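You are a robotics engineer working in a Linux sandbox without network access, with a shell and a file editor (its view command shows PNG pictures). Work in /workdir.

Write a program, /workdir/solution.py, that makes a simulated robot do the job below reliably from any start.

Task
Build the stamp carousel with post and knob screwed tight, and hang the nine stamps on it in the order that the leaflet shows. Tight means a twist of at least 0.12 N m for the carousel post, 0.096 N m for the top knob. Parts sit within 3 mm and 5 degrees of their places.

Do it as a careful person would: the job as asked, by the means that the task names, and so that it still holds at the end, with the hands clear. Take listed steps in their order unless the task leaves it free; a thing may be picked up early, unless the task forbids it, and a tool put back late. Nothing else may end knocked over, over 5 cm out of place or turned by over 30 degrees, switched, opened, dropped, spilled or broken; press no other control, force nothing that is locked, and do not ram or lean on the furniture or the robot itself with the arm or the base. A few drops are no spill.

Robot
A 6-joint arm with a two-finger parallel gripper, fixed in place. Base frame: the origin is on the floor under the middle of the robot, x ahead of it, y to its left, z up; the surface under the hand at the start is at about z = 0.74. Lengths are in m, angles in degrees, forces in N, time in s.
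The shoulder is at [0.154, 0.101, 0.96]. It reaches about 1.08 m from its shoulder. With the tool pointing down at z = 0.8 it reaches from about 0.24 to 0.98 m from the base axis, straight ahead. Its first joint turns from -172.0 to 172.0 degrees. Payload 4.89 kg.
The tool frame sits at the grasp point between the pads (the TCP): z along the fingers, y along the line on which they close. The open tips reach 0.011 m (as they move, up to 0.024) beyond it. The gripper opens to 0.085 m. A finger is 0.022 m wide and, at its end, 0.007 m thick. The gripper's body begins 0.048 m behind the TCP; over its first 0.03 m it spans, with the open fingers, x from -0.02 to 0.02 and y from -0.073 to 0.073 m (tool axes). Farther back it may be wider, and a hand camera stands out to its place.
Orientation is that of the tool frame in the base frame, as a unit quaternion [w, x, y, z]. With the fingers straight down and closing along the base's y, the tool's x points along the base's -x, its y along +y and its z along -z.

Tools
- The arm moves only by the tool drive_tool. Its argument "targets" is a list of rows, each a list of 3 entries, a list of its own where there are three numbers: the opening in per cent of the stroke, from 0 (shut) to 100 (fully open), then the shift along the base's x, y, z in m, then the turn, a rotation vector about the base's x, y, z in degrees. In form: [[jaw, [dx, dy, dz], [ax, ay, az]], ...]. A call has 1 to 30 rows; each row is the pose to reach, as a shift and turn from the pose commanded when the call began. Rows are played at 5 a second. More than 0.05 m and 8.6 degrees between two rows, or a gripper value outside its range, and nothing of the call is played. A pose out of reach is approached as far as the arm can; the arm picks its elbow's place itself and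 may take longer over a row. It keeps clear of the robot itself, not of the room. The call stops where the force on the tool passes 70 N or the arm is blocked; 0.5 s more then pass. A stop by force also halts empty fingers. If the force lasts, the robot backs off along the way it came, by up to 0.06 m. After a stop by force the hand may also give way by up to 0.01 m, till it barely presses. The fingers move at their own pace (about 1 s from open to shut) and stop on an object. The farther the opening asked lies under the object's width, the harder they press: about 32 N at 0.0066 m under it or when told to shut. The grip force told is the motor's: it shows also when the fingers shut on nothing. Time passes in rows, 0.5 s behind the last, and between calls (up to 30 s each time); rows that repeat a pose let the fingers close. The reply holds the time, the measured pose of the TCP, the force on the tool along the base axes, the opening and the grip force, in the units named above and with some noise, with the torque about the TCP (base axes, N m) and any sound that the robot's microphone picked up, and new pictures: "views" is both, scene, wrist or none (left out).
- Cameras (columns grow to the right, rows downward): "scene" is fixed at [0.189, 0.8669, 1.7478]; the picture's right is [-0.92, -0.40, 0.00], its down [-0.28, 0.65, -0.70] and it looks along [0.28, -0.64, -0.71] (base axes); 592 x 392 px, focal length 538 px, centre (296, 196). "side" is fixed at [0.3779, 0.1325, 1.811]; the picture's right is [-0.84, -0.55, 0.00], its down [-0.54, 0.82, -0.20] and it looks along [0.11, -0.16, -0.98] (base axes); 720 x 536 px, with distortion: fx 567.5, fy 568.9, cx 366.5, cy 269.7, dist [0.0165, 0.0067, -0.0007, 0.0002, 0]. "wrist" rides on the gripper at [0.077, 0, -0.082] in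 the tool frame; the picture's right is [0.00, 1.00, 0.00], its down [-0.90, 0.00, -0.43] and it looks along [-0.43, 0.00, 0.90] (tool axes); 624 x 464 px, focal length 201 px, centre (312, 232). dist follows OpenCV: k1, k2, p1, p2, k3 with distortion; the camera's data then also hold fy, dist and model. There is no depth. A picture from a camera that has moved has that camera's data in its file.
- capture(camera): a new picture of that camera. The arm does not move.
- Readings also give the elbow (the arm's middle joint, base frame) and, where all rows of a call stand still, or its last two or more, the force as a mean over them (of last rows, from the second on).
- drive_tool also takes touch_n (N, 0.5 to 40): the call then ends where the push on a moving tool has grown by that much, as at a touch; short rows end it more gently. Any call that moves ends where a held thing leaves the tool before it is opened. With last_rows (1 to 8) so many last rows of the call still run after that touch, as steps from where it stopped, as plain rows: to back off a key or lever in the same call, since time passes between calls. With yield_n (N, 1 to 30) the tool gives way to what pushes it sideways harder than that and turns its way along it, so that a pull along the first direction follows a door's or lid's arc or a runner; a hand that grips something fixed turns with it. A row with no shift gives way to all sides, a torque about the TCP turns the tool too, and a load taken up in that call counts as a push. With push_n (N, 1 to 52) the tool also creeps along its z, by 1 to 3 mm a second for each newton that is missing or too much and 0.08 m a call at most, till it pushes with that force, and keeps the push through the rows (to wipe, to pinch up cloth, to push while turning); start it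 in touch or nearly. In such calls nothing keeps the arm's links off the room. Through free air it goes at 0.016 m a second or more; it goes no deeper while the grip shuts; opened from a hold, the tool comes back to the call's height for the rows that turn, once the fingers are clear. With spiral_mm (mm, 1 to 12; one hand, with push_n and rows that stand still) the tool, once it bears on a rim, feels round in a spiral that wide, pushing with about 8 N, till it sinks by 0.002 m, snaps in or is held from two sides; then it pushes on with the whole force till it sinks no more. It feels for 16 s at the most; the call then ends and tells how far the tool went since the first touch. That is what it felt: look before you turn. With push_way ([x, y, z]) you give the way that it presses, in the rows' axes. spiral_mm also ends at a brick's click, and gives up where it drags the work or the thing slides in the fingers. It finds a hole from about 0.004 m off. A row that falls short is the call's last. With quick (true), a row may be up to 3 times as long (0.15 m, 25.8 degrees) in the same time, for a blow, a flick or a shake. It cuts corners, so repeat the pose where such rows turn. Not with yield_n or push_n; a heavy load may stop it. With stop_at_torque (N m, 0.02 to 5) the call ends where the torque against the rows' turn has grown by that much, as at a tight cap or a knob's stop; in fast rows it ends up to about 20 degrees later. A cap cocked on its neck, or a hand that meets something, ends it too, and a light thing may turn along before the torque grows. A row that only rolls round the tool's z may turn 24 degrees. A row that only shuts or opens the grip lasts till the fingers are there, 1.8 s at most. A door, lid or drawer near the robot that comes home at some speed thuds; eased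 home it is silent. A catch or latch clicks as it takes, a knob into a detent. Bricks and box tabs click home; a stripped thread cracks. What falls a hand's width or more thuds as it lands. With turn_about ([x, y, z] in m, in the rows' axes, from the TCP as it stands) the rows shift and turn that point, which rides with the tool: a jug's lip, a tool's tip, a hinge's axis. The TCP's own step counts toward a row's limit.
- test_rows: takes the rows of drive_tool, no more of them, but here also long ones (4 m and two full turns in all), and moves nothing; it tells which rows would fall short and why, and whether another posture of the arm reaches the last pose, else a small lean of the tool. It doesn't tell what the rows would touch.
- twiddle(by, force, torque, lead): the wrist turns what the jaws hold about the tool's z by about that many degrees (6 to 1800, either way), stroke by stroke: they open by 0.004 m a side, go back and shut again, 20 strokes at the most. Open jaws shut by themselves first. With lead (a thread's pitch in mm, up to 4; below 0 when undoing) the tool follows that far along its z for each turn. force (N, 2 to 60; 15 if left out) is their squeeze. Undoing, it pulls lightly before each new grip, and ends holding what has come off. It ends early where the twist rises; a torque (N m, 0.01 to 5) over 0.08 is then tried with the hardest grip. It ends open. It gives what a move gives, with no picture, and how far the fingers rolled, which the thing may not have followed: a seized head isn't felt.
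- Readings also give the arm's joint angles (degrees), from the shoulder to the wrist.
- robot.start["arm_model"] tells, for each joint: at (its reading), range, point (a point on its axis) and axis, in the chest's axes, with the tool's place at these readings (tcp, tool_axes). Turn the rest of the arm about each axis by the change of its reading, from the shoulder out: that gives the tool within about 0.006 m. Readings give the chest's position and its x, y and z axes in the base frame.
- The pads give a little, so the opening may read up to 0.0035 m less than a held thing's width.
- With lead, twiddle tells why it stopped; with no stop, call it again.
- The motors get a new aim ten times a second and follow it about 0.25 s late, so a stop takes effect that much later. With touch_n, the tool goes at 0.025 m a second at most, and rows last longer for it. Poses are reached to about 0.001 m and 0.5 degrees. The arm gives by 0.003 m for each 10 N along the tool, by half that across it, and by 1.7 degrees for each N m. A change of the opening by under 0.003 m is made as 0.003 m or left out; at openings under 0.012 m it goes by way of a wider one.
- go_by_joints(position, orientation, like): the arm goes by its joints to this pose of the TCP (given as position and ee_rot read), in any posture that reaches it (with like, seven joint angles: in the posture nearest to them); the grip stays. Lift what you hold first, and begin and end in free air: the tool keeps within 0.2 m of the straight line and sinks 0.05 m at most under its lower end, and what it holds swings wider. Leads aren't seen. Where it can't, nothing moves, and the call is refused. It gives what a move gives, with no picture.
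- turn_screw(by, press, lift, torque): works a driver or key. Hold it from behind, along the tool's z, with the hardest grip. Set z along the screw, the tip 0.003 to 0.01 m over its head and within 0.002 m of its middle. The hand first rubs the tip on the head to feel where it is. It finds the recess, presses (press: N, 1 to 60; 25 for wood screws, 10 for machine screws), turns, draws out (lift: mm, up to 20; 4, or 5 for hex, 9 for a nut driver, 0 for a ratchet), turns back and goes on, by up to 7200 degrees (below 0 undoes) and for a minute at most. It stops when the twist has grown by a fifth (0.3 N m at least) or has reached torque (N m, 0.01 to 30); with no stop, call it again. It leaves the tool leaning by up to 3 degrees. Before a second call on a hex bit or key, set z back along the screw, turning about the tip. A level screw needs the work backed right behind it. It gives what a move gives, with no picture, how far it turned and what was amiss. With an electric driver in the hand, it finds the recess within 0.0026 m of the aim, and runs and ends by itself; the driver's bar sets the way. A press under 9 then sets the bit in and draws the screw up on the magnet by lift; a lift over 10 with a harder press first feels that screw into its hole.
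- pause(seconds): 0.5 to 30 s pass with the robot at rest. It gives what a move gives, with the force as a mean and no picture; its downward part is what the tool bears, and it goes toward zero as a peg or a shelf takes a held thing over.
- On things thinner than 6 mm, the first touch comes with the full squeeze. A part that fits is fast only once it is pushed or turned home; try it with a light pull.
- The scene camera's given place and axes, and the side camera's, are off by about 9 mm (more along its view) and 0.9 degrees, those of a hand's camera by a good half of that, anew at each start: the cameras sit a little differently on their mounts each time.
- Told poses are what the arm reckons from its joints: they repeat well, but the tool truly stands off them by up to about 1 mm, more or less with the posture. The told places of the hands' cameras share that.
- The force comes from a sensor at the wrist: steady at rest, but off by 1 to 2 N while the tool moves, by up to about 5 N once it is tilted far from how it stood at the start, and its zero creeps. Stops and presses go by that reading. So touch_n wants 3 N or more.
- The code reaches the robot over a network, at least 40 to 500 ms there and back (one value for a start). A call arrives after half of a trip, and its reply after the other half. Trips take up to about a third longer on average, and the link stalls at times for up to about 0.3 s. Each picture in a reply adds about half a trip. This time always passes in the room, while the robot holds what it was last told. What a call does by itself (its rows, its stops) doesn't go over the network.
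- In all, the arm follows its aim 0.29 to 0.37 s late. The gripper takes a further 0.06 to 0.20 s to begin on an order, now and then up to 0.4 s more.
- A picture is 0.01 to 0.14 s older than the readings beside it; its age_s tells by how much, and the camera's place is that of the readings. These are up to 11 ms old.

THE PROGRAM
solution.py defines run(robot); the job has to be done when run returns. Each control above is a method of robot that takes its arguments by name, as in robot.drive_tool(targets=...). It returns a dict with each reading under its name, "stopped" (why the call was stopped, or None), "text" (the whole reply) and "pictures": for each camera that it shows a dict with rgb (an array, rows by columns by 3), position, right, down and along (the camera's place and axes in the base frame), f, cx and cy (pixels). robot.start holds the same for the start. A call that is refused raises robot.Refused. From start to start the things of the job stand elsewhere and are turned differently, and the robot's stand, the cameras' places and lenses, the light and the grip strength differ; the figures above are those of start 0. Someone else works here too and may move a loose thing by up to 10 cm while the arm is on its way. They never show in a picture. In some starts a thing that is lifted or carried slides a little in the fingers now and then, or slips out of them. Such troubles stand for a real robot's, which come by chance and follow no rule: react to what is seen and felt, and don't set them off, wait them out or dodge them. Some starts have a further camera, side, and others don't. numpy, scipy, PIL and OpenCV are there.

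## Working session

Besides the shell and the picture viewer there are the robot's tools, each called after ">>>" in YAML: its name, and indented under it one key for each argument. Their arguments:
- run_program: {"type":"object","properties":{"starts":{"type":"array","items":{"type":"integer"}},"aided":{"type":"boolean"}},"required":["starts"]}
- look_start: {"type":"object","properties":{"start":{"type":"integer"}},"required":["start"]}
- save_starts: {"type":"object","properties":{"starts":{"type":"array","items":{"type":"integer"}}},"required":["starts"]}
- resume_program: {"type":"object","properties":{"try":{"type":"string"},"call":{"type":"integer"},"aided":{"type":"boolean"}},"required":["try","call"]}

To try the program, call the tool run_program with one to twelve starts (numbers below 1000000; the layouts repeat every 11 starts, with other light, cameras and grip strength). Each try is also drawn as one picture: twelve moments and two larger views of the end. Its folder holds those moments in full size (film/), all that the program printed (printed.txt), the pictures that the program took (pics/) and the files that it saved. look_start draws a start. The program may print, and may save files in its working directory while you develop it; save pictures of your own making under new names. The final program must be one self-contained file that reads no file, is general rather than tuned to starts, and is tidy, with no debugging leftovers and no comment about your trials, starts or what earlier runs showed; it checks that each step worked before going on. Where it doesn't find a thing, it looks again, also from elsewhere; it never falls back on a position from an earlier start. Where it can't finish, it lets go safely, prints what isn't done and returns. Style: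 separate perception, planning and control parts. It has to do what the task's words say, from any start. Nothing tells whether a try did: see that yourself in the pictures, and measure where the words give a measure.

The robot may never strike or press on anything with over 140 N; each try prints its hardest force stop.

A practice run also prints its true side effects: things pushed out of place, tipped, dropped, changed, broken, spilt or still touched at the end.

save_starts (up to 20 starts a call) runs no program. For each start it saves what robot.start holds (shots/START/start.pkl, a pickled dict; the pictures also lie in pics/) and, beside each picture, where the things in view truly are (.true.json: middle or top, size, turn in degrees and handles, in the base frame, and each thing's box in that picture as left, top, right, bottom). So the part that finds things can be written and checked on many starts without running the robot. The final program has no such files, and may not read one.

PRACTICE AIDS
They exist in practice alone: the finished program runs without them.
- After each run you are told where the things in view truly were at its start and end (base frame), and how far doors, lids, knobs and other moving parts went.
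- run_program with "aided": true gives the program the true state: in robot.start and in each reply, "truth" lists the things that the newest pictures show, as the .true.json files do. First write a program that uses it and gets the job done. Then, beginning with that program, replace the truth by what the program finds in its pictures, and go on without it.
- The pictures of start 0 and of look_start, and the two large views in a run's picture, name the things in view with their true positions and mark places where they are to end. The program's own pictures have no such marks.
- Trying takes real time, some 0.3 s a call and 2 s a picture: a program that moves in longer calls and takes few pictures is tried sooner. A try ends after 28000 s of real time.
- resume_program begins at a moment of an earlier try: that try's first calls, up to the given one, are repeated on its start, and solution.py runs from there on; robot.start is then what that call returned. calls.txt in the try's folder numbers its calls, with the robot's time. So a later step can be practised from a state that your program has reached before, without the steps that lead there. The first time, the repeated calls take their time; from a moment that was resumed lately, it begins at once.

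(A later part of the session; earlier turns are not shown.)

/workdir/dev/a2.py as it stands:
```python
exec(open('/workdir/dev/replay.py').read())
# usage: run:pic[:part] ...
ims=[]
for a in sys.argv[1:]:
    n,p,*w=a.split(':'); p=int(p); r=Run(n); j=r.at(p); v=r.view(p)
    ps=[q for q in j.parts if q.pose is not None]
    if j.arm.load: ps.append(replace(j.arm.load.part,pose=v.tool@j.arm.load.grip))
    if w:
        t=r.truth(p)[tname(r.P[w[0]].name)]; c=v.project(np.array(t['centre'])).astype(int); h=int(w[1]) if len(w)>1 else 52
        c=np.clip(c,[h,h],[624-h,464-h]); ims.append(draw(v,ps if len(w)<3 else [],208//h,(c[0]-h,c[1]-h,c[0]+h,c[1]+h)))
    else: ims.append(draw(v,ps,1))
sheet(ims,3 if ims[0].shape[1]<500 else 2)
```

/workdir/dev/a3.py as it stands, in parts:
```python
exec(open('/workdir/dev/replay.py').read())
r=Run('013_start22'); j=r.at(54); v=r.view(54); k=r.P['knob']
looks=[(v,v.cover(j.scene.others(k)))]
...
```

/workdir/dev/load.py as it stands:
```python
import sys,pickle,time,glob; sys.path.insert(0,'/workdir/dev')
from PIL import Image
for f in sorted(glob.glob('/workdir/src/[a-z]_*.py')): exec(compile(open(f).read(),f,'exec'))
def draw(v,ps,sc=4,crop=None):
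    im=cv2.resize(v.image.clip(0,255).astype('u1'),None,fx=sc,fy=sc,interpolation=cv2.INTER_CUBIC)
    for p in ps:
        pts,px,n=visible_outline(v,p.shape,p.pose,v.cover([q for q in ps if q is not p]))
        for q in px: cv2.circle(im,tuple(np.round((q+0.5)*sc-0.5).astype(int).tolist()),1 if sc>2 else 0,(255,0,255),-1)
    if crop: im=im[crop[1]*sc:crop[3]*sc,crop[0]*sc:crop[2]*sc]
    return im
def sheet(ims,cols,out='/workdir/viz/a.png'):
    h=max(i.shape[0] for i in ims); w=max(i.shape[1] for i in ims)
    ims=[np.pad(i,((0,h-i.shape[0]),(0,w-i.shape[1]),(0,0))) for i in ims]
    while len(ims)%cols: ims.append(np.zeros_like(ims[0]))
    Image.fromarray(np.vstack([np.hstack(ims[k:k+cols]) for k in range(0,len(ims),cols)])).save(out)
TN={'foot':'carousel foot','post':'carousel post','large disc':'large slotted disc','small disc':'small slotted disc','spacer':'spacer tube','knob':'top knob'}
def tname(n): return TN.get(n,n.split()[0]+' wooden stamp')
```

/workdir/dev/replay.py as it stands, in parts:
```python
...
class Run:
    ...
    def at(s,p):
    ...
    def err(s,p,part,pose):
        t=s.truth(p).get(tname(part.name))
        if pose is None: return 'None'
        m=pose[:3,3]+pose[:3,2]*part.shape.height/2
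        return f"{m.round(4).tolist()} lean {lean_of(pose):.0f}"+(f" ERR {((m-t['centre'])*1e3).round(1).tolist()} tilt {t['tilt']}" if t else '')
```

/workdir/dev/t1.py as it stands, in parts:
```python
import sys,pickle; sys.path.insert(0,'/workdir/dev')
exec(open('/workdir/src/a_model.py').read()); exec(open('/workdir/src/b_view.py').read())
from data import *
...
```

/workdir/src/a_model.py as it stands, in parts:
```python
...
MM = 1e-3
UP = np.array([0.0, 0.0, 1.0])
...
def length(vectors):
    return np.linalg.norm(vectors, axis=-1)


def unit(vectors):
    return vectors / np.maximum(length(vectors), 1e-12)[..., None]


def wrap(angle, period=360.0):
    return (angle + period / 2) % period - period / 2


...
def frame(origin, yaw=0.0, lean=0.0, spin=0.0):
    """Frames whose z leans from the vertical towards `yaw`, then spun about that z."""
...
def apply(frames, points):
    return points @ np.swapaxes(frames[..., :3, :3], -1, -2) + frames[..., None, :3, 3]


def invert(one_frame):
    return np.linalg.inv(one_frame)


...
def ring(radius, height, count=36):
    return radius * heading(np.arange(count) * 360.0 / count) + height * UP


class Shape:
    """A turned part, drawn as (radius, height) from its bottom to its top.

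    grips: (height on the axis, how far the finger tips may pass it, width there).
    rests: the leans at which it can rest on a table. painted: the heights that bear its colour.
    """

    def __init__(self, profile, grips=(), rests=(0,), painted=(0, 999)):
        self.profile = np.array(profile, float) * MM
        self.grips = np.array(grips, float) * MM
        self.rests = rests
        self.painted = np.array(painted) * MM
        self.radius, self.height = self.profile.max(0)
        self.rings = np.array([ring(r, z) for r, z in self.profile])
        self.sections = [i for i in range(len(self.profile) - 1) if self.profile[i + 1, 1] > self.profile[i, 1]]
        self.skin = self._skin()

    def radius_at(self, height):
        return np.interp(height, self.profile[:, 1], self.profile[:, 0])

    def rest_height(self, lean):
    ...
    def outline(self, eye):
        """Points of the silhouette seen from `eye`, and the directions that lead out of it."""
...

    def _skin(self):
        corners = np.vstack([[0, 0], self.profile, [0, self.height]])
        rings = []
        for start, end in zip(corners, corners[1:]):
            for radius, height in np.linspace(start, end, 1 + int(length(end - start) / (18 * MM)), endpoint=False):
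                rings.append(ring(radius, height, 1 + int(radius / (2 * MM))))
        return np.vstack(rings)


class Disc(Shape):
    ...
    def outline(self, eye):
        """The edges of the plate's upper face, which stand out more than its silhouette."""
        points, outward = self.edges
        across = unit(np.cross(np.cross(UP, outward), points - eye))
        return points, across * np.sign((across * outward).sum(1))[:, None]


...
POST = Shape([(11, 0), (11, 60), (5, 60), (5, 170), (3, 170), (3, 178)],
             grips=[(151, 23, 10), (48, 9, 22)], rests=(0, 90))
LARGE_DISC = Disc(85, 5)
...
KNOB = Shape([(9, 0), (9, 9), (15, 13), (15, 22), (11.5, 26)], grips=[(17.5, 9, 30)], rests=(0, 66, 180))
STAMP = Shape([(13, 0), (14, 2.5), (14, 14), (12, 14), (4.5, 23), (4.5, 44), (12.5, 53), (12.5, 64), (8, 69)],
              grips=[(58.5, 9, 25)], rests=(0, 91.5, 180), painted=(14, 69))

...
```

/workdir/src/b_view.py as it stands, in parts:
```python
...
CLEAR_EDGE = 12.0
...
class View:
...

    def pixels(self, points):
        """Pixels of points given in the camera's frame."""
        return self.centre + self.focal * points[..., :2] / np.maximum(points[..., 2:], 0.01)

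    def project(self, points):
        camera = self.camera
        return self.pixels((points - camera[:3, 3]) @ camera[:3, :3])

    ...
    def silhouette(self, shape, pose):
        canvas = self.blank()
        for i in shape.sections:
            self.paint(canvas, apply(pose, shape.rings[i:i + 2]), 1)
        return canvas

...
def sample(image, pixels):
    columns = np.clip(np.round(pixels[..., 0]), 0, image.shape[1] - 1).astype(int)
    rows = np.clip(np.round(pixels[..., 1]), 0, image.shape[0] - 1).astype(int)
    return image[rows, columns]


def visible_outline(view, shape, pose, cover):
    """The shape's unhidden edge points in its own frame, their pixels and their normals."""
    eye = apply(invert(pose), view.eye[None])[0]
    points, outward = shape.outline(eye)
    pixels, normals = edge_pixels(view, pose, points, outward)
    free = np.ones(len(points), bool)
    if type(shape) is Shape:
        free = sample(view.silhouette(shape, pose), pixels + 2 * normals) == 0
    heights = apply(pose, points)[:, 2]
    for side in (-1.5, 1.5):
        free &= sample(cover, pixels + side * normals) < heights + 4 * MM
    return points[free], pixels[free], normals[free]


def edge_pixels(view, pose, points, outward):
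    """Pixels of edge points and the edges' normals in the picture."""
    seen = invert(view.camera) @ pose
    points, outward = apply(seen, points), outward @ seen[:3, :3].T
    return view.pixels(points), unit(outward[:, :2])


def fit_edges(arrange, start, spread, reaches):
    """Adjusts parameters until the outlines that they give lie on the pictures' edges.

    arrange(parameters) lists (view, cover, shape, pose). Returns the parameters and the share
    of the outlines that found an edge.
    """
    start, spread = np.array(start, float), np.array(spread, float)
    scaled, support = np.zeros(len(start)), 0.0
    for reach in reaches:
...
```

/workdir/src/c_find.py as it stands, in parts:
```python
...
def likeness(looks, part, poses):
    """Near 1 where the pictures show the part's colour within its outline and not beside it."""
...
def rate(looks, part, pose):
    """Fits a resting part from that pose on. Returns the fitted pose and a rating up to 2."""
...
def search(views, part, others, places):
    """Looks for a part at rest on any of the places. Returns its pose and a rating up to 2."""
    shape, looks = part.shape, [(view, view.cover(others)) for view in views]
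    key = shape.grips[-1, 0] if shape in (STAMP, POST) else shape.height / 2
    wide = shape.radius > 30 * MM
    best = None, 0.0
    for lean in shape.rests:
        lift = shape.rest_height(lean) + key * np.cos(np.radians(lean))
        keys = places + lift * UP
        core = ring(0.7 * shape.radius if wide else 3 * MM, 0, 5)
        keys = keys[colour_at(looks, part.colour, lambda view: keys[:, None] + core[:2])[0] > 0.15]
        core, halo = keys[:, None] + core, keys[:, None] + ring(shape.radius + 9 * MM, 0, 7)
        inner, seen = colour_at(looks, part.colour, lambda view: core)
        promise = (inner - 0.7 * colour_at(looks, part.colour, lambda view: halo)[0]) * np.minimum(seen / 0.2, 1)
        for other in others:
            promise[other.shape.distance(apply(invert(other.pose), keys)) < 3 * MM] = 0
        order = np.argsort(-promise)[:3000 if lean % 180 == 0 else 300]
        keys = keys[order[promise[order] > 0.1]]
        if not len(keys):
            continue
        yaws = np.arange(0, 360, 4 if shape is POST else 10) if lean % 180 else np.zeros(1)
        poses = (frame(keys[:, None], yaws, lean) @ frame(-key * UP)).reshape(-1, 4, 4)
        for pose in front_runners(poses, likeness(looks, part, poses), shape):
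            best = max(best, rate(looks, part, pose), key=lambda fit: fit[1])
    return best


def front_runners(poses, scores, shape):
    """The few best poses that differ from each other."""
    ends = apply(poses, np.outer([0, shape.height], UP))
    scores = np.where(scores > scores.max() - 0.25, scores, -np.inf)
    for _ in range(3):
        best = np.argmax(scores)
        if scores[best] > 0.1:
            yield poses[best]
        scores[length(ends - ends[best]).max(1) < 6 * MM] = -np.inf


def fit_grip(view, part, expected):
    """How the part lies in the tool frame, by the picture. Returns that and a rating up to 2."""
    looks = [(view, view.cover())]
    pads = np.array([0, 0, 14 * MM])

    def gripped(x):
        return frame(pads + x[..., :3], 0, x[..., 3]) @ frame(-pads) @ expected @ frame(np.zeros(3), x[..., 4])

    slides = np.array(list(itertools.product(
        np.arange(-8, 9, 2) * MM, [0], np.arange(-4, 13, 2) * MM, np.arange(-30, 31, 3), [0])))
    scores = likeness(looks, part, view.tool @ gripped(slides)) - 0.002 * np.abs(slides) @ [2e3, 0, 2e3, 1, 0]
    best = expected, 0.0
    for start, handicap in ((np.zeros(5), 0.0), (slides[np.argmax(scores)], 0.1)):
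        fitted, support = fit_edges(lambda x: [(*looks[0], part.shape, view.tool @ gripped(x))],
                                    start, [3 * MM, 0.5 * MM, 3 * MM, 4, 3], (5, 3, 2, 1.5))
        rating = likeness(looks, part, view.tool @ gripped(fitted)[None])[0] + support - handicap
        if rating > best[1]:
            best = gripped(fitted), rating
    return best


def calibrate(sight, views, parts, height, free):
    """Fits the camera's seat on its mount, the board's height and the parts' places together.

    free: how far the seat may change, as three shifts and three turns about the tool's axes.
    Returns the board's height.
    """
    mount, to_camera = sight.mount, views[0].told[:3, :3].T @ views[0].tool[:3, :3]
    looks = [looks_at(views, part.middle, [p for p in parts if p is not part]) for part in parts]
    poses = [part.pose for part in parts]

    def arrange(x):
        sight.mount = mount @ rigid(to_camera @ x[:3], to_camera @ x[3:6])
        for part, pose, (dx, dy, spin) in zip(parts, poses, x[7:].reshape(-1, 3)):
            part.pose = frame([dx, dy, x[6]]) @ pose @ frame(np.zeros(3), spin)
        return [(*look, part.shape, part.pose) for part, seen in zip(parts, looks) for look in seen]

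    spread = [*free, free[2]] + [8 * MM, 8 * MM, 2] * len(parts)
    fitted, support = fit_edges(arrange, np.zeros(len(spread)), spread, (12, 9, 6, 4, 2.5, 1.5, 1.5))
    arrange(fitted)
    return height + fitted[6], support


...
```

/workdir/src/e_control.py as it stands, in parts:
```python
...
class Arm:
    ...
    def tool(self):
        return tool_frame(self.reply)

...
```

```bash
cd /workdir && grep -H " grip " runs/013_start*/log.txt | sed 's/runs\/013_start//; s/\/log.txt://' | awk '{print}' | cut -c1-170 | grep -v "lean 0\.[0-9] ERR" | head -50
```

```text
22 369.6 c88 p20  grip large disc 1.79 d [1.4, -1.1, 0.4] th 0.1 w 0.0272 [0.5947, 0.0009, 0.974] lean 0.2 spin -0.1 ERR [-1.3, -2.1, 1.0] tilt 0 yaw -18.0
22 378.4 c93 p21  grip large disc 1.88 d [-0.2, -0.1, -0.1] th -0.0 w 0.0272 [0.5958, 0.0008, 0.9491] lean 0.2 spin -0.1 ERR [-1.2, -2.2, 1.1] tilt 0 yaw -18.0
22 514.7 c138 p30  grip yellow stamp 1.54 d [0.3, -0.0, -1.1] th -0.8 w 0.0248 [0.6163, 0.2903, 0.7848] lean 91.2 ERR [-0.7, -0.7, -0.2] tilt 91 yaw 149.0
22 589.1 c166 p36  grip yellow stamp 1.65 d [0.7, -0.5, 1.8] th -2.4 w 0.0243 [0.6874, -0.0605, 0.8288] lean 2.4 ERR [1.4, -1.5, -2.2] tilt 0 yaw -111.0
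22 805.7 c251 p52  grip small disc 1.51 d [0.5, -0.8, -0.7] th -0.0 w 0.028 [0.5946, 0.0018, 0.9752] lean 0.0 spin -0.7 ERR [-0.4, -0.2, 1.2] tilt 0 yaw -91.0
22 848.6 c268 p55  grip knob 1.36 d [0.4, 0.3, 1.8] th -2.0 w 0.0304 [0.596, 0.0011, 0.9748] lean 1.8 ERR [-1.0, -0.9, -2.2] tilt 65 yaw -145.0
22 878.4 c273 p55    twiddle None [0.5972, -0.0006, 0.9718] [0.2, 0.2, -0.3] 0.0 the grip shut on nothing 120.0 [] 
23 381.6 c127 p20  grip large disc 1.81 d [0.4, 0.9, -0.3] th 0.1 w 0.0288 [0.6973, -0.0962, 0.9745] lean 0.3 spin -0.0 ERR [-0.7, 0.8, 0.5] tilt 0 yaw -90.0
23 393.8 c133 p21  grip large disc 1.93 d [0.2, -0.2, 0.3] th -0.1 w 0.0288 [0.6978, -0.0974, 0.8855] lean 0.1 spin 0.3 ERR [-0.2, 0.6, 0.5] tilt 0 yaw -90.0
23 659.3 c240 p42  grip spacer 1.76 d [-1.0, 0.4, 1.0] th -2.0 w 0.0227 [0.6996, -0.0963, 0.9979] lean 2.0 ERR [0.6, 0.7, -0.1] tilt 1 yaw 31.0
23 699.3 c256 p45  grip small disc 1.33 d [0.5, 0.8, 0.2] th -0.2 w 0.0288 [0.6975, -0.0963, 0.9736] lean 0.2 spin -0.1 ERR [0.5, 0.7, 0.6] tilt 0 yaw -90.0
23 737.7 c273 p48  grip knob 1.76 d [-0.4, 0.6, 1.0] th -1.1 w 0.0296 [0.6985, -0.0962, 0.9758] lean 1.1 ERR [1.5, 0.8, -0.2] tilt 0 yaw 116.0
24 582.4 c210 p25  grip large disc 1.72 d [0.8, -0.7, -0.6] th 0.5 w 0.0289 [0.6473, -0.0994, 0.9745] lean 0.5 spin -0.2 ERR [0.3, -1.4, 0.5] tilt 0 yaw -18.0
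24 867.3 c331 p46  grip small disc 1.47 d [-0.1, -1.0, -0.7] th -0.2 w 0.0289 [0.6469, -0.1, 0.9748] lean 0.5 spin 0.0 ERR [0.9, -1.0, 0.8] tilt 1 yaw -90.0
24 903.2 c346 p49  grip knob 1.66 d [0.1, -0.8, 0.5] th -1.4 w 0.0296 [0.6468, -0.1001, 0.9759] lean 1.3 ERR [0.8, -0.1, -0.1] tilt 0 yaw -131.0
25 250.8 c54 p18  grip post 1.40 d [-0.3, -0.5, -2.3] th -1.4 w 0.0099 [0.7489, -0.0511, 0.8842] lean 1.5 ERR [3.9, -1.1, -19.8] tilt 0 yaw -65.0
26  82.4 c26 p11  grip post 1.11 d [4.1, -0.5, 0.1] th -6.1 w 0.01 [0.6439, 0.0519, 0.8835] lean 5.9 ERR [-2.1, -1.1, 0.5] tilt 0 yaw -89.0
26  87.7 c28 p12  grip post 1.24 d [0.8, 0.2, 4.1] th 3.2 w 0.01 [0.6706, -0.1058, 0.8565] lean 3.1 ERR [2.6, 1.2, -3.5] tilt 6 yaw -90.0
26 446.9 c159 p27  grip large disc 1.82 d [0.5, -0.2, 0.1] th -0.3 w 0.0289 [0.6455, 0.0516, 0.9738] lean 0.0 spin 0.2 ERR [-0.5, -0.4, 0.8] tilt 0 yaw -18.0
26 455.2 c164 p28  grip large disc 1.85 d [0.2, 0.2, -0.2] th 0.0 w 0.0289 [0.6464, 0.0519, 0.9266] lean 0.4 spin 0.2 ERR [-0.6, -0.1, 0.6] tilt 0 yaw -18.0
26 734.1 c289 p62  grip spacer 1.94 d [-0.6, -0.4, 1.5] th -1.1 w 0.0227 [0.6475, 0.0517, 0.9972] lean 1.2 ERR [0.5, -0.3, -1.8] tilt 1 yaw -42.0
26 799.8 c308 p66  grip small disc 1.25 d [0.3, -0.7, -0.8] th 0.0 w 0.0284 [0.6452, 0.0511, 0.9746] lean 0.2 spin -0.2 ERR [-0.8, 0.1, 0.6] tilt 0 yaw -90.0
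26 845.3 c328 p71  grip knob 1.81 d [0.6, 0.6, -1.2] th -0.2 w 0.0292 [0.6956, -0.2587, 0.7861] lean 65.9 ERR [-0.4, -1.7, 0.1] tilt 66 yaw 63.0
26 915.0 c358 p77  grip knob 1.72 d [0.1, -0.6, -0.6] th -1.4 w 0.0292 [0.6457, 0.052, 0.9776] lean 1.6 ERR [-0.3, 0.0, 0.6] tilt 1 yaw 63.0
261117.4 c377 p80  grip white stamp 0.72 d [-1.1, -0.0, -1.6] th 1.1 w 0.0243 [0.6463, 0.1364, 0.9221] lean 1.1 ERR [0.3, -4.6, 3.1] tilt 3 yaw 146.0
29  90.8 c27 p11  grip post 1.08 d [1.5, 0.7, 2.8] th -5.4 w 0.0101 [0.7442, 0.0473, 0.8808] lean 5.8 ERR [-3.8, -2.7, -2.2] tilt 0 yaw -90.0
29  96.7 c29 p12  grip post 1.26 d [1.3, 0.9, -0.0] th 3.9 w 0.0101 [0.6832, 0.2074, 0.8602] lean 4.2 ERR [1.2, -0.6, -2.8] tilt 6 yaw -90.0
29 493.6 c150 p35  grip large disc 1.28 d [0.1, -1.4, -0.7] th 0.7 w 0.0287 [0.7489, 0.0499, 0.9748] lean 0.8 spin -0.4 ERR [0.9, -1.1, 0.8] tilt 1 yaw -90.0
29 561.6 c170 p38  grip blue stamp 1.62 d [-2.6, 0.0, -0.5] th -0.5 w 0.0245 [0.7983, 0.262, 0.7848] lean 92.3 ERR [0.3, -1.0, -1.2] tilt 91 yaw -1.0
```

```bash
cd /workdir && python3 dev/a2.py 013_start26:11:post:104:x 013_start29:11:post:104:x 013_start31:13:post:104:x 013_start26:80:white:104:x 013_start23:45:"small disc":104:x 013_start23:48:knob:104:x; grep -h " grip post\| grip white" runs/01[23]_start*/log.txt | cut -c1-150
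```

```text
 112.4 c41 p14  grip post 1.74 d [0.6, -0.8, 1.2] th -0.3 w 0.0101 [0.5959, 0.0014, 0.8816] lean 0.3 ERR [-1.1, -0.6, -1.4] tilt 0 yaw -91.0
1801.1 c734 p166  grip white stamp 0.96 d [-1.2, 0.2, -0.1] th -0.4 w 0.0246 [0.5965, 0.0855, 0.9205] lean 0.2 ERR [-0.5, -0.5, -0.5] tilt 1 yaw -121.
  96.0 c27 p11  grip post 1.28 d [-0.3, -0.3, 0.7] th -0.3 w 0.0099 [0.595, 0.0007, 0.8821] lean 0.5 ERR [-1.0, -1.3, -0.9] tilt 0 yaw -75.0
  89.0 c27 p11  grip post 1.35 d [0.2, -0.2, 1.0] th -0.3 w 0.0099 [0.6978, -0.0973, 0.8822] lean 0.5 ERR [0.8, 0.7, -0.8] tilt 0 yaw -75.0
 941.2 c289 p51  grip white stamp 1.02 d [0.8, -0.4, 0.8] th -0.2 w 0.0248 [0.697, -0.0114, 0.9195] lean 0.1 ERR [-0.0, 0.6, -0.5] tilt 1 yaw 1.0
  89.5 c25 p11  grip post 1.25 d [-0.1, 0.5, 1.2] th 0.0 w 0.01 [0.6479, -0.0986, 0.882] lean 0.3 ERR [-0.1, -0.6, -1.0] tilt 0 yaw -89.0
1101.9 c365 p52  grip white stamp 1.07 d [0.0, 0.7, 0.2] th -0.7 w 0.0244 [0.6472, -0.014, 0.92] lean 0.9 ERR [0.2, -1.0, 0.0] tilt 1 yaw 124.0
  92.1 c29 p12  grip post 1.34 d [-0.2, 0.5, 0.5] th -0.8 w 0.0099 [0.7472, -0.0515, 0.8828] lean 0.8 ERR [0.2, -1.5, -0.2] tilt 1 yaw -75.0
 250.8 c54 p18  grip post 1.40 d [-0.3, -0.5, -2.3] th -1.4 w 0.0099 [0.7489, -0.0511, 0.8842] lean 1.5 ERR [3.9, -1.1, -19.8] tilt 0 yaw -65.0
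  82.4 c26 p11  grip post 1.11 d [4.1, -0.5, 0.1] th -6.1 w 0.01 [0.6439, 0.0519, 0.8835] lean 5.9 ERR [-2.1, -1.1, 0.5] tilt 0 yaw -89.0
  87.7 c28 p12  grip post 1.24 d [0.8, 0.2, 4.1] th 3.2 w 0.01 [0.6706, -0.1058, 0.8565] lean 3.1 ERR [2.6, 1.2, -3.5] tilt 6 yaw -90.0
 132.9 c48 p17  grip post 1.68 d [0.3, 0.1, 0.6] th -0.5 w 0.01 [0.6468, 0.052, 0.8821] lean 0.5 ERR [-1.2, -0.0, -0.9] tilt 0 yaw -90.0
 139.9 c53 p18  grip post 1.57 d [0.4, -0.1, 0.1] th 0.3 w 0.01 [0.6455, 0.0508, 0.8645] lean 0.5 ERR [-1.5, -0.2, -0.5] tilt 1 yaw -90.0
1117.4 c377 p80  grip white stamp 0.72 d [-1.1, -0.0, -1.6] th 1.1 w 0.0243 [0.6463, 0.1364, 0.9221] lean 1.1 ERR [0.3, -4.6, 3.1] tilt 3 yaw 146.0
  92.4 c28 p12  grip post 1.22 d [0.1, -0.2, 1.6] th -0.2 w 0.01 [0.7452, -0.0478, 0.8814] lean 0.3 ERR [-0.8, 0.2, -1.6] tilt 0 yaw -76.0
  90.8 c27 p11  grip post 1.08 d [1.5, 0.7, 2.8] th -5.4 w 0.0101 [0.7442, 0.0473, 0.8808] lean 5.8 ERR [-3.8, -2.7, -2.2] tilt 0 yaw -90.0
  96.7 c29 p12  grip post 1.26 d [1.3, 0.9, -0.0] th 3.9 w 0.0101 [0.6832, 0.2074, 0.8602] lean 4.2 ERR [1.2, -0.6, -2.8] tilt 6 yaw -90.0
 176.7 c62 p20  grip post 1.61 d [-1.2, -1.1, -0.2] th 0.2 w 0.0101 [0.7491, 0.0492, 0.8834] lean 0.3 ERR [1.1, -0.8, 0.4] tilt 0 yaw -99.0
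 182.6 c64 p21  grip post 1.63 d [0.6, -0.4, 1.4] th -0.3 w 0.0101 [0.6771, 0.2047, 0.8587] lean 0.0 ERR [1.1, -1.3, -1.3] tilt 0 yaw -99.0
 227.8 c83 p26  grip post 1.67 d [-0.9, -1.1, 1.5] th -0.3 w 0.0101 [0.7487, 0.049, 0.8816] lean 0.2 ERR [0.7, -1.0, -1.4] tilt 0 yaw -99.0
 106.3 c34 p14  grip post 1.62 d [0.1, -0.0, 1.5] th -0.3 w 0.0101 [0.7487, -0.0474, 0.8827] lean 0.7 ERR [1.7, 0.6, -1.3] tilt 0 yaw -90.0
 102.0 c32 p13  grip post 1.59 d [-0.3, -0.7, 1.6] th -0.2 w 0.01 [0.7482, -0.0499, 0.8813] lean 0.6 ERR [1.2, -0.9, -1.7] tilt 0 yaw -90.0
  89.2 c29 p12  grip post 1.06 d [0.2, -0.6, 1.4] th -0.5 w 0.0099 [0.7961, -0.0967, 0.8817] lean 0.5 ERR [0.1, 1.3, -1.3] tilt 0 yaw -90.0
```

View /workdir/viz/a.png

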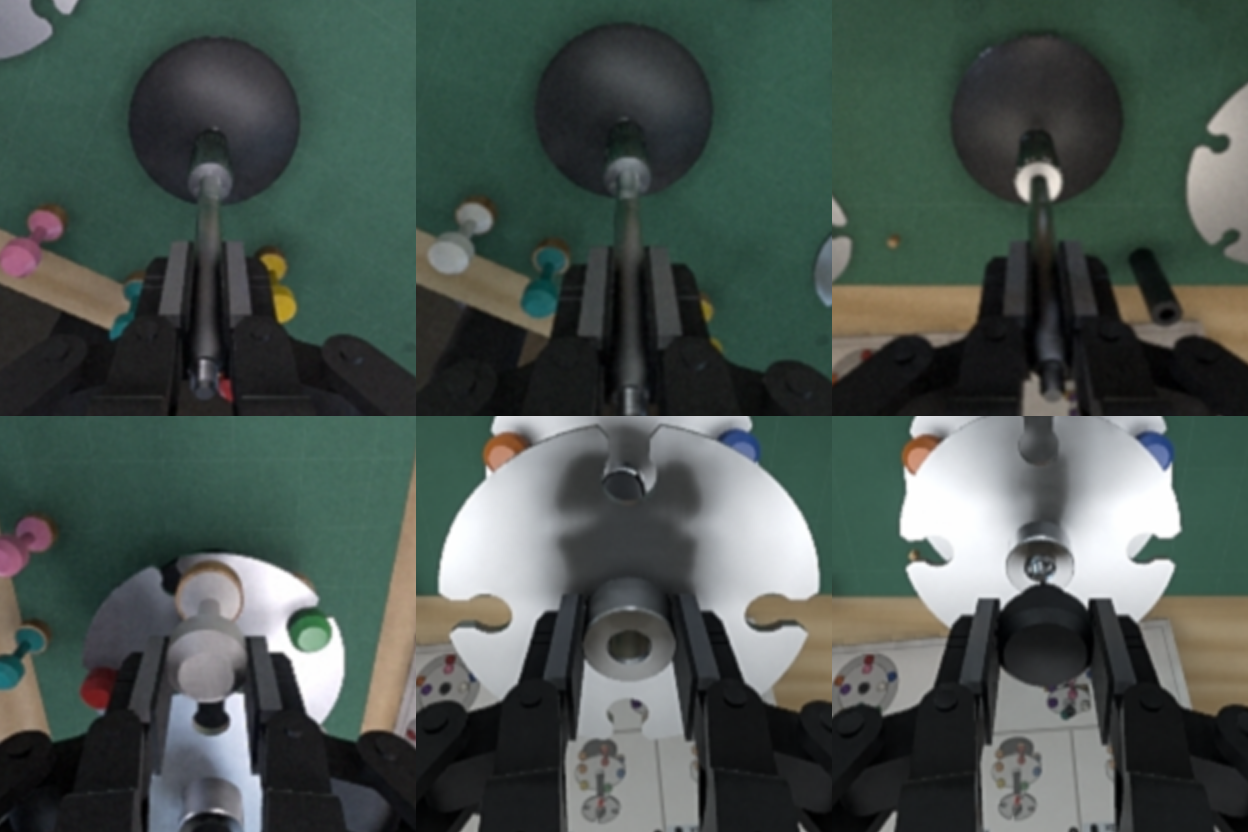

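```bash
cd /workdir && cp -r src /workdir/dev/src_v1 && python3 - <<'EOF'
def sub(p,a,b,n=1):
    s=open(p).read(); assert s.count(a)>=1,(p,a); open(p,'w').write(s.replace(a,b))
p='src/a_model.py'
sub(p,'''    rests: the leans at which it can rest on a table. painted: the heights that bear its colour.
    """

    def __init__(self, profile, grips=(), rests=(0,), painted=(0, 999)):
''','''    rests: the leans at which it can rest on a table. painted: the heights that bear its colour.
    seam: (radius, height, up to what distance it shows) of an edge within the silhouette.
    """

    def __init__(self, profile, grips=(), rests=(0,), painted=(0, 999), seam=(0, 0, 0)):
''')
sub(p,'''        self.painted = np.array(painted) * MM
''','''        self.painted, self.seam = np.array(painted) * MM, np.array(seam) * MM
''')
sub(p,'''        return np.interp(height, self.profile[:, 1], self.profile[:, 0])
''','''        return np.interp(height, self.profile[:, 1], self.profile[:, 0], left=0, right=0)
''')
sub(p,'''    def _skin(self):
''','''    def inner_edge(self, eye):
        """Points of the seam that are seen from `eye`, and the directions across it."""
        radius, height, distance = self.seam
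        rim = ring(radius, height, 40 if length(eye - height * UP) < distance else 0)
        rays = rim[:, None] + np.arange(2, 120, 2)[:, None] * MM * unit(eye - rim)[:, None]
        rim = rim[np.all(length(rays[..., :2]) > self.radius_at(rays[..., 2]), 1)]
        return rim, unit(np.cross(np.cross(UP, rim), rim - eye))

    def _skin(self):
''')
sub(p,'''grips=[(151, 23, 10), (48, 9, 22)], rests=(0, 90))''','''grips=[(151, 23, 10), (48, 9, 22)], rests=(0, 90), seam=(11, 60, 300))''')
sub(p,'''rests=(0, 91.5, 180), painted=(14, 69))''','''rests=(0, 91.5, 180), painted=(14, 69), seam=(12, 14, 165))''')
p='src/b_view.py'
sub(p,'''    points, outward = shape.outline(eye)
    pixels, normals = edge_pixels(view, pose, points, outward)
    free = np.ones(len(points), bool)
    if type(shape) is Shape:
        free = sample(view.silhouette(shape, pose), pixels + 2 * normals) == 0
    heights = apply(pose, points)[:, 2]
    for side in (-1.5, 1.5):
        free &= sample(cover, pixels + side * normals) < heights + 4 * MM
    return points[free], pixels[free], normals[free]
''','''    points, outward = shape.outline(eye)
    if type(shape) is Shape:
        pixels, normals = edge_pixels(view, pose, points, outward)
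        outer = sample(view.silhouette(shape, pose), pixels + 2 * normals) == 0
        points, outward = (np.vstack([a[outer], b]) for a, b in zip((points, outward), shape.inner_edge(eye)))
    pixels, normals = edge_pixels(view, pose, points, outward)
    hidden_below = np.maximum(sample(cover, pixels - 1.5 * normals), sample(cover, pixels + 1.5 * normals))
    free = hidden_below < apply(pose, points)[:, 2] + 4 * MM
    return points[free], pixels[free], normals[free]
''')
sub(p,'''    def pixels(self, points):
''','''    @functools.cached_property
    def slopes(self):
        """For each pixel, the products of the colour's changes along columns and rows."""
        rows, columns = np.gradient(self.image, axis=(0, 1))
        return np.stack([(a * b).sum(2) for a, b in ((columns, columns), (columns, rows), (rows, rows))], -1)

    def pixels(self, points):
''')
sub(p,'''def fit_edges(''','''def edge_match(looks, shape, poses):
    """For poses that differ little, the share of the outline that lies on an edge."""
    hits, count = np.zeros(len(poses)), 0
    for view, cover in looks:
        points, _, normals = visible_outline(view, shape, poses[len(poses) // 2], cover)
        across = normals[:, [0, 0, 1]] * normals[:, [0, 1, 1]] * [1, 2, 1]
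        steps = np.sqrt(np.abs((sample(view.slopes, view.project(apply(poses, points))) * across).sum(-1)))
        hits, count = hits + (steps / (steps + CLEAR_EDGE)).sum(1), count + len(points)
    return 1.5 * hits / (count + 5)


def fit_edges(''')
p='src/c_find.py'
s=open(p).read()
a=s.index('def fit_grip('); b=s.index('def calibrate(')
s=s[:a]+'''def fit_grip(view, part, expected):
    """How the part lies in the tool frame, by the picture. Returns that and a rating up to 2."""
    shape, looks = part.shape, [(view, view.cover())]
    pads = np.array([0, 0, 14 * MM])
    lever = length(apply(expected, shape.skin) - pads).max()

    def gripped(x):
        return frame(pads + x[..., :3], 0, x[..., 3]) @ frame(-pads) @ expected @ frame(np.zeros(3), x[..., 4])

    def oddness(x):
        return length(x * [25, 25, 12, 0.012, 0.005])

    tilts = np.arange(-24, 24, min(np.degrees(1.3 * MM / lever), 2.0))
    shifts = np.array(list(itertools.product(np.arange(-6, 7), [0], np.arange(-3, 11), [0], [0]))) * MM
    slides = shifts + np.outer(tilts, [0, 0, 0, 1, 0])[:, None]
    poses = view.tool @ gripped(slides)
    scores = [edge_match(looks, shape, group) + 0.5 * likeness(looks, part, group) for group in poses]
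    ends = apply(poses, np.outer([0, shape.height], UP)).reshape(-1, 2, 3)
    starts = slides.reshape(-1, 5)[list(front_runners(ends, np.ravel(scores - oddness(slides)), 3 * MM))]
    fits = []
    for start, reaches in [(np.zeros(5), (4, 3, 2, 1.5))] + [(start, (2, 1.5, 1.5)) for start in starts]:
        fitted, support = fit_edges(lambda x: [(*looks[0], shape, view.tool @ gripped(x))],
                                    start, [2 * MM, 0.5 * MM, 2 * MM, 2, 3], reaches)
        rating = likeness(looks, part, view.tool @ gripped(fitted)[None])[0] + support
        fits.append((rating - 2 * oddness(fitted), gripped(fitted), rating))
    return max(fits, key=lambda fit: fit[0])[1:]


'''+s[b:]
a=s.index('def front_runners('); b=s.index('def fit_grip(')
s=s[:a]+'''def front_runners(ends, scores, apart, count=3):
    """The indices of the few best poses whose ends lie apart from each other's."""
    scores = np.where(scores > scores.max() - 0.25, scores, -np.inf)
    for _ in range(count):
        best = np.argmax(scores)
        if scores[best] > 0.1:
            yield best
        scores[length(ends - ends[best]).max(1) < apart] = -np.inf


'''+s[b:]
s=s.replace('''        for pose in front_runners(poses, likeness(looks, part, poses), shape):
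            best = max(best, rate(looks, part, pose), key=lambda fit: fit[1])
''','''        ends = apply(poses, np.outer([0, shape.height], UP))
        count = 14 if shape is KNOB and lean % 180 else 3
        for index in front_runners(ends, likeness(looks, part, poses), 6 * MM, count):
            best = max(best, rate(looks, part, poses[index]), key=lambda fit: fit[1])
''')
open(p,'w').write(s)
EOF
cat > dev/g1.py <<'EOF'
exec(open('/workdir/dev/replay.py').read())
import re
rng=np.random.default_rng(0)
want=sys.argv[1].split(','); runs=sys.argv[2:] or ['012_start0']+['013_start%d'%s for s in range(22,33)]
th=lambda g:np.degrees(np.arctan2(g[0,2],g[2,2]))
pads=np.array([0,0,14*MM]); n=bad=0; T=0
for name in runs:
    r=Run(name)
    for p in range(1,len(r.log)+1):
        load=r.log[p-1][2]
        if not load or not any(w in load[0] for w in want): continue
        j=r.at(p); v=r.view(p); L=j.arm.load; t0=time.time()
        g,rat=fit_grip(v,L.part,L.grip); T=time.time()-t0
        out=[]
        for k in range(3):
            x=[rng.uniform(-1.5,1.5)*MM,0,rng.uniform(0,6)*MM]; a=rng.uniform(-8,8)
            e=frame(pads)@invert(frame(x,0,a))@frame(-pads)@g
            g2,r2=fit_grip(v,L.part,e); d=(g2-g)[:3,3]*1e3
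            n+=1; b=abs(d[0])>2 or abs(d[2])>2.5; bad+=b
            out.append('%s(%.1f %.1f %.1f)'%('!' if b else '',d[0],d[2],wrap(th(g2)-th(g))))
        d=(g-L.grip)[:3,3]*1e3
        line=f"{name[4:]} p{p} {load[0][:8]} {rat:.2f} d {d.round(1).tolist()} th {wrap(th(g)-th(L.grip)):.1f} {r.err(p,L.part,v.tool@g).split('lean')[1]} "+' '.join(out)
        if len(want)<3 or '!' in line: print(line)
print(n,bad,T)
EOF
time python3 dev/g1.py post,white
```

```text
start0 p14 post 1.74 d [-0.3, -0.8, 1.8] th -0.0  0 ERR [-0.5, -0.7, -2.0] tilt 0 (-0.0 0.3 0.1) (0.4 -2.3 -1.0) (0.1 -0.5 -0.2)
start0 p166 white st 1.02 d [-1.3, 0.2, -0.9] th -0.9  1 ERR [-0.4, 0.2, 0.3] tilt 1 (0.3 -0.8 -0.5) (0.1 -0.3 -0.2) !(1.0 -2.6 -1.8)
start22 p11 post 1.33 d [-1.2, -0.3, 1.1] th -0.2  0 ERR [-1.2, -1.5, -1.2] tilt 0 (0.0 0.4 0.3) !(1.2 -3.8 -0.2) !(-16.3 -4.2 -6.9)
start23 p11 post 1.39 d [-0.7, -0.2, 0.4] th -0.6  1 ERR [1.1, 0.9, -0.2] tilt 0 (0.0 -0.1 -0.1) (-0.2 1.3 0.5) (0.0 -0.0 -0.0)
start23 p51 white st 1.06 d [0.9, -0.5, 0.1] th -0.6  0 ERR [-0.1, 1.1, 0.3] tilt 1 !(1.1 -2.6 -1.6) (0.9 -1.8 -0.7) (0.4 -0.8 0.1)
start24 p11 post 1.31 d [-0.0, 0.5, 1.5] th 0.2  0 ERR [-0.4, -0.8, -1.4] tilt 0 !(-1.0 3.2 0.2) (-0.0 -0.2 -0.1) (0.1 0.7 0.4)
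start24 p52 white st 1.09 d [-0.5, 0.7, -0.4] th -0.9  1 ERR [0.2, -0.6, 0.6] tilt 1 (0.3 -0.7 -0.2) (0.2 -0.4 -0.1) (0.6 -1.6 -0.8)
start25 p12 post 1.40 d [-2.4, 0.5, 0.5] th -0.4  0 ERR [-0.3, -2.1, -0.2] tilt 1 (-0.5 1.4 0.1) (0.4 -1.6 -0.1) !(-11.6 -4.1 -5.8)
start25 p18 post 1.27 d [-4.6, -0.2, -0.8] th -1.4  2 ERR [4.6, -0.8, -21.4] tilt 0 !(3.2 -11.5 1.9) !(2.3 -8.4 2.2) (0.7 -1.5 0.6)
start26 p11 post 1.14 d [-1.9, -0.5, 1.3] th -0.4  0 ERR [-1.0, -0.5, -1.1] tilt 0 !(-10.7 -3.6 -4.7) !(-10.6 -3.3 -4.6) !(-10.5 -1.4 -3.8)
start26 p12 post 1.31 d [6.4, 0.3, 2.0] th 2.8  3 ERR [0.6, -0.0, -1.0] tilt 6 !(4.9 -5.2 2.8) !(-9.8 -4.3 -4.6) !(-9.8 -5.5 -5.0)
start26 p17 post 1.69 d [-1.3, 0.1, 0.9] th -0.4  0 ERR [-0.9, -0.0, -1.2] tilt 0 (-0.0 0.3 0.1) (-0.0 -0.2 -0.1) (-0.5 0.9 -0.2)
start26 p18 post 1.57 d [1.1, -0.1, 0.1] th 0.4  1 ERR [-1.2, -0.2, -0.6] tilt 1 !(0.9 -3.3 -0.4) (0.6 -1.9 -0.0) (0.6 -1.8 -0.0)
start26 p80 white st 1.24 d [2.0, -0.2, 3.4] th -2.4  2 ERR [0.1, -0.5, -2.0] tilt 3 (0.5 -1.5 -1.0) (0.2 -0.6 -0.4) (-0.1 0.3 0.2)
start28 p12 post 1.28 d [-0.6, -0.2, 1.9] th -0.1  0 ERR [-1.1, -0.1, -1.8] tilt 0 (-0.1 1.0 0.5) (0.0 -0.3 -0.2) (-0.1 0.9 0.4)
start29 p11 post 1.08 d [-0.3, 1.0, 1.1] th -0.1  0 ERR [-0.1, -0.9, -0.8] tilt 0 (0.1 -1.3 -0.4) (0.0 1.2 0.6) !(3.5 -3.5 2.0)
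start29 p12 post 1.22 d [10.7, 0.9, 3.2] th 4.8  5 ERR [-0.5, -1.6, -5.6] tilt 6 !(1.2 -4.0 0.6) !(1.2 -3.1 1.0) !(0.8 -2.7 -0.0)
start29 p20 post 1.66 d [-0.7, -1.1, -0.0] th -0.1  0 ERR [0.5, -0.8, 0.2] tilt 0 (0.3 -0.6 0.1) (-0.8 2.4 0.1) (0.3 -1.3 -0.2)
start29 p21 post 1.67 d [-0.1, -0.4, 1.3] th -0.3  0 ERR [1.1, -1.3, -1.2] tilt 0 (-0.1 -1.1 -0.6) (-1.7 0.7 -1.4) (0.0 0.7 0.3)
start29 p26 post 1.73 d [-2.6, -1.1, 2.6] th -1.0  1 ERR [0.5, -1.0, -2.5] tilt 0 (0.7 0.5 1.1) (0.9 -0.2 1.0) (1.1 -0.7 0.9)
start30 p14 post 1.66 d [-0.9, 0.0, 1.6] th -0.3  1 ERR [1.8, 0.6, -1.4] tilt 0 (0.0 0.8 0.4) (1.3 -1.9 0.7) (0.4 -1.6 -0.2)
start31 p13 post 1.61 d [-0.9, -0.7, 2.5] th 0.1  0 ERR [1.8, -0.9, -2.6] tilt 0 (0.1 -0.7 -0.3) (0.0 -0.3 -0.1) (0.1 -0.8 -0.3)
start32 p12 post 1.15 d [-1.2, -0.6, 1.6] th -0.4  0 ERR [-0.1, 1.2, -1.5] tilt 0 (0.2 0.2 0.2) (0.2 -1.0 -0.4) (0.1 -0.0 0.0)
69 19 0.8001370429992676
real	1m11.310s
user	1m9.478s
sys	0m0.270s
```

```bash
cd /workdir && cat > dev/g2.py <<'EOF'
exec(open('/workdir/dev/replay.py').read())
pads=np.array([0,0,14*MM]); ims=[]
for name,p in (('013_start26',11),('013_start22',11)):
    r=Run(name); j=r.at(p); v=r.view(p); L=j.arm.load
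    g,rat=fit_grip(v,L.part,L.grip)
    e=frame(pads)@invert(frame([0,0,3*MM],0,6))@frame(-pads)@g
    g2,r2=fit_grip(v,L.part,e); print(rat,r2,(g2-g)[:3,3]*1e3)
    for G in (g,g2):
        pose=v.tool@G; c=v.project(pose[:3,3]).astype(int)
        ims.append(draw(v,[replace(L.part,pose=pose)],6,(c[0]-25,c[1]-15,c[0]+25,c[1]+155)))
        print(likeness([(v,v.cover())],L.part,pose[None]),edge_match([(v,v.cover())],POST,pose[None]))
sheet(ims,4)
EOF
python3 dev/g2.py
```

```text
1.1403135195855172 1.1913969469697852 [-11.06834094  -0.40398903  -3.75798469]
[0.46994705] [0.7271307]
[0.69431355] [0.62904911]
1.325677344875951 1.3533090410693998 [ 0.02861005 -0.01104521  0.72466055]
[0.50111325] [0.79446383]
[0.53150219] [0.79864164]
```

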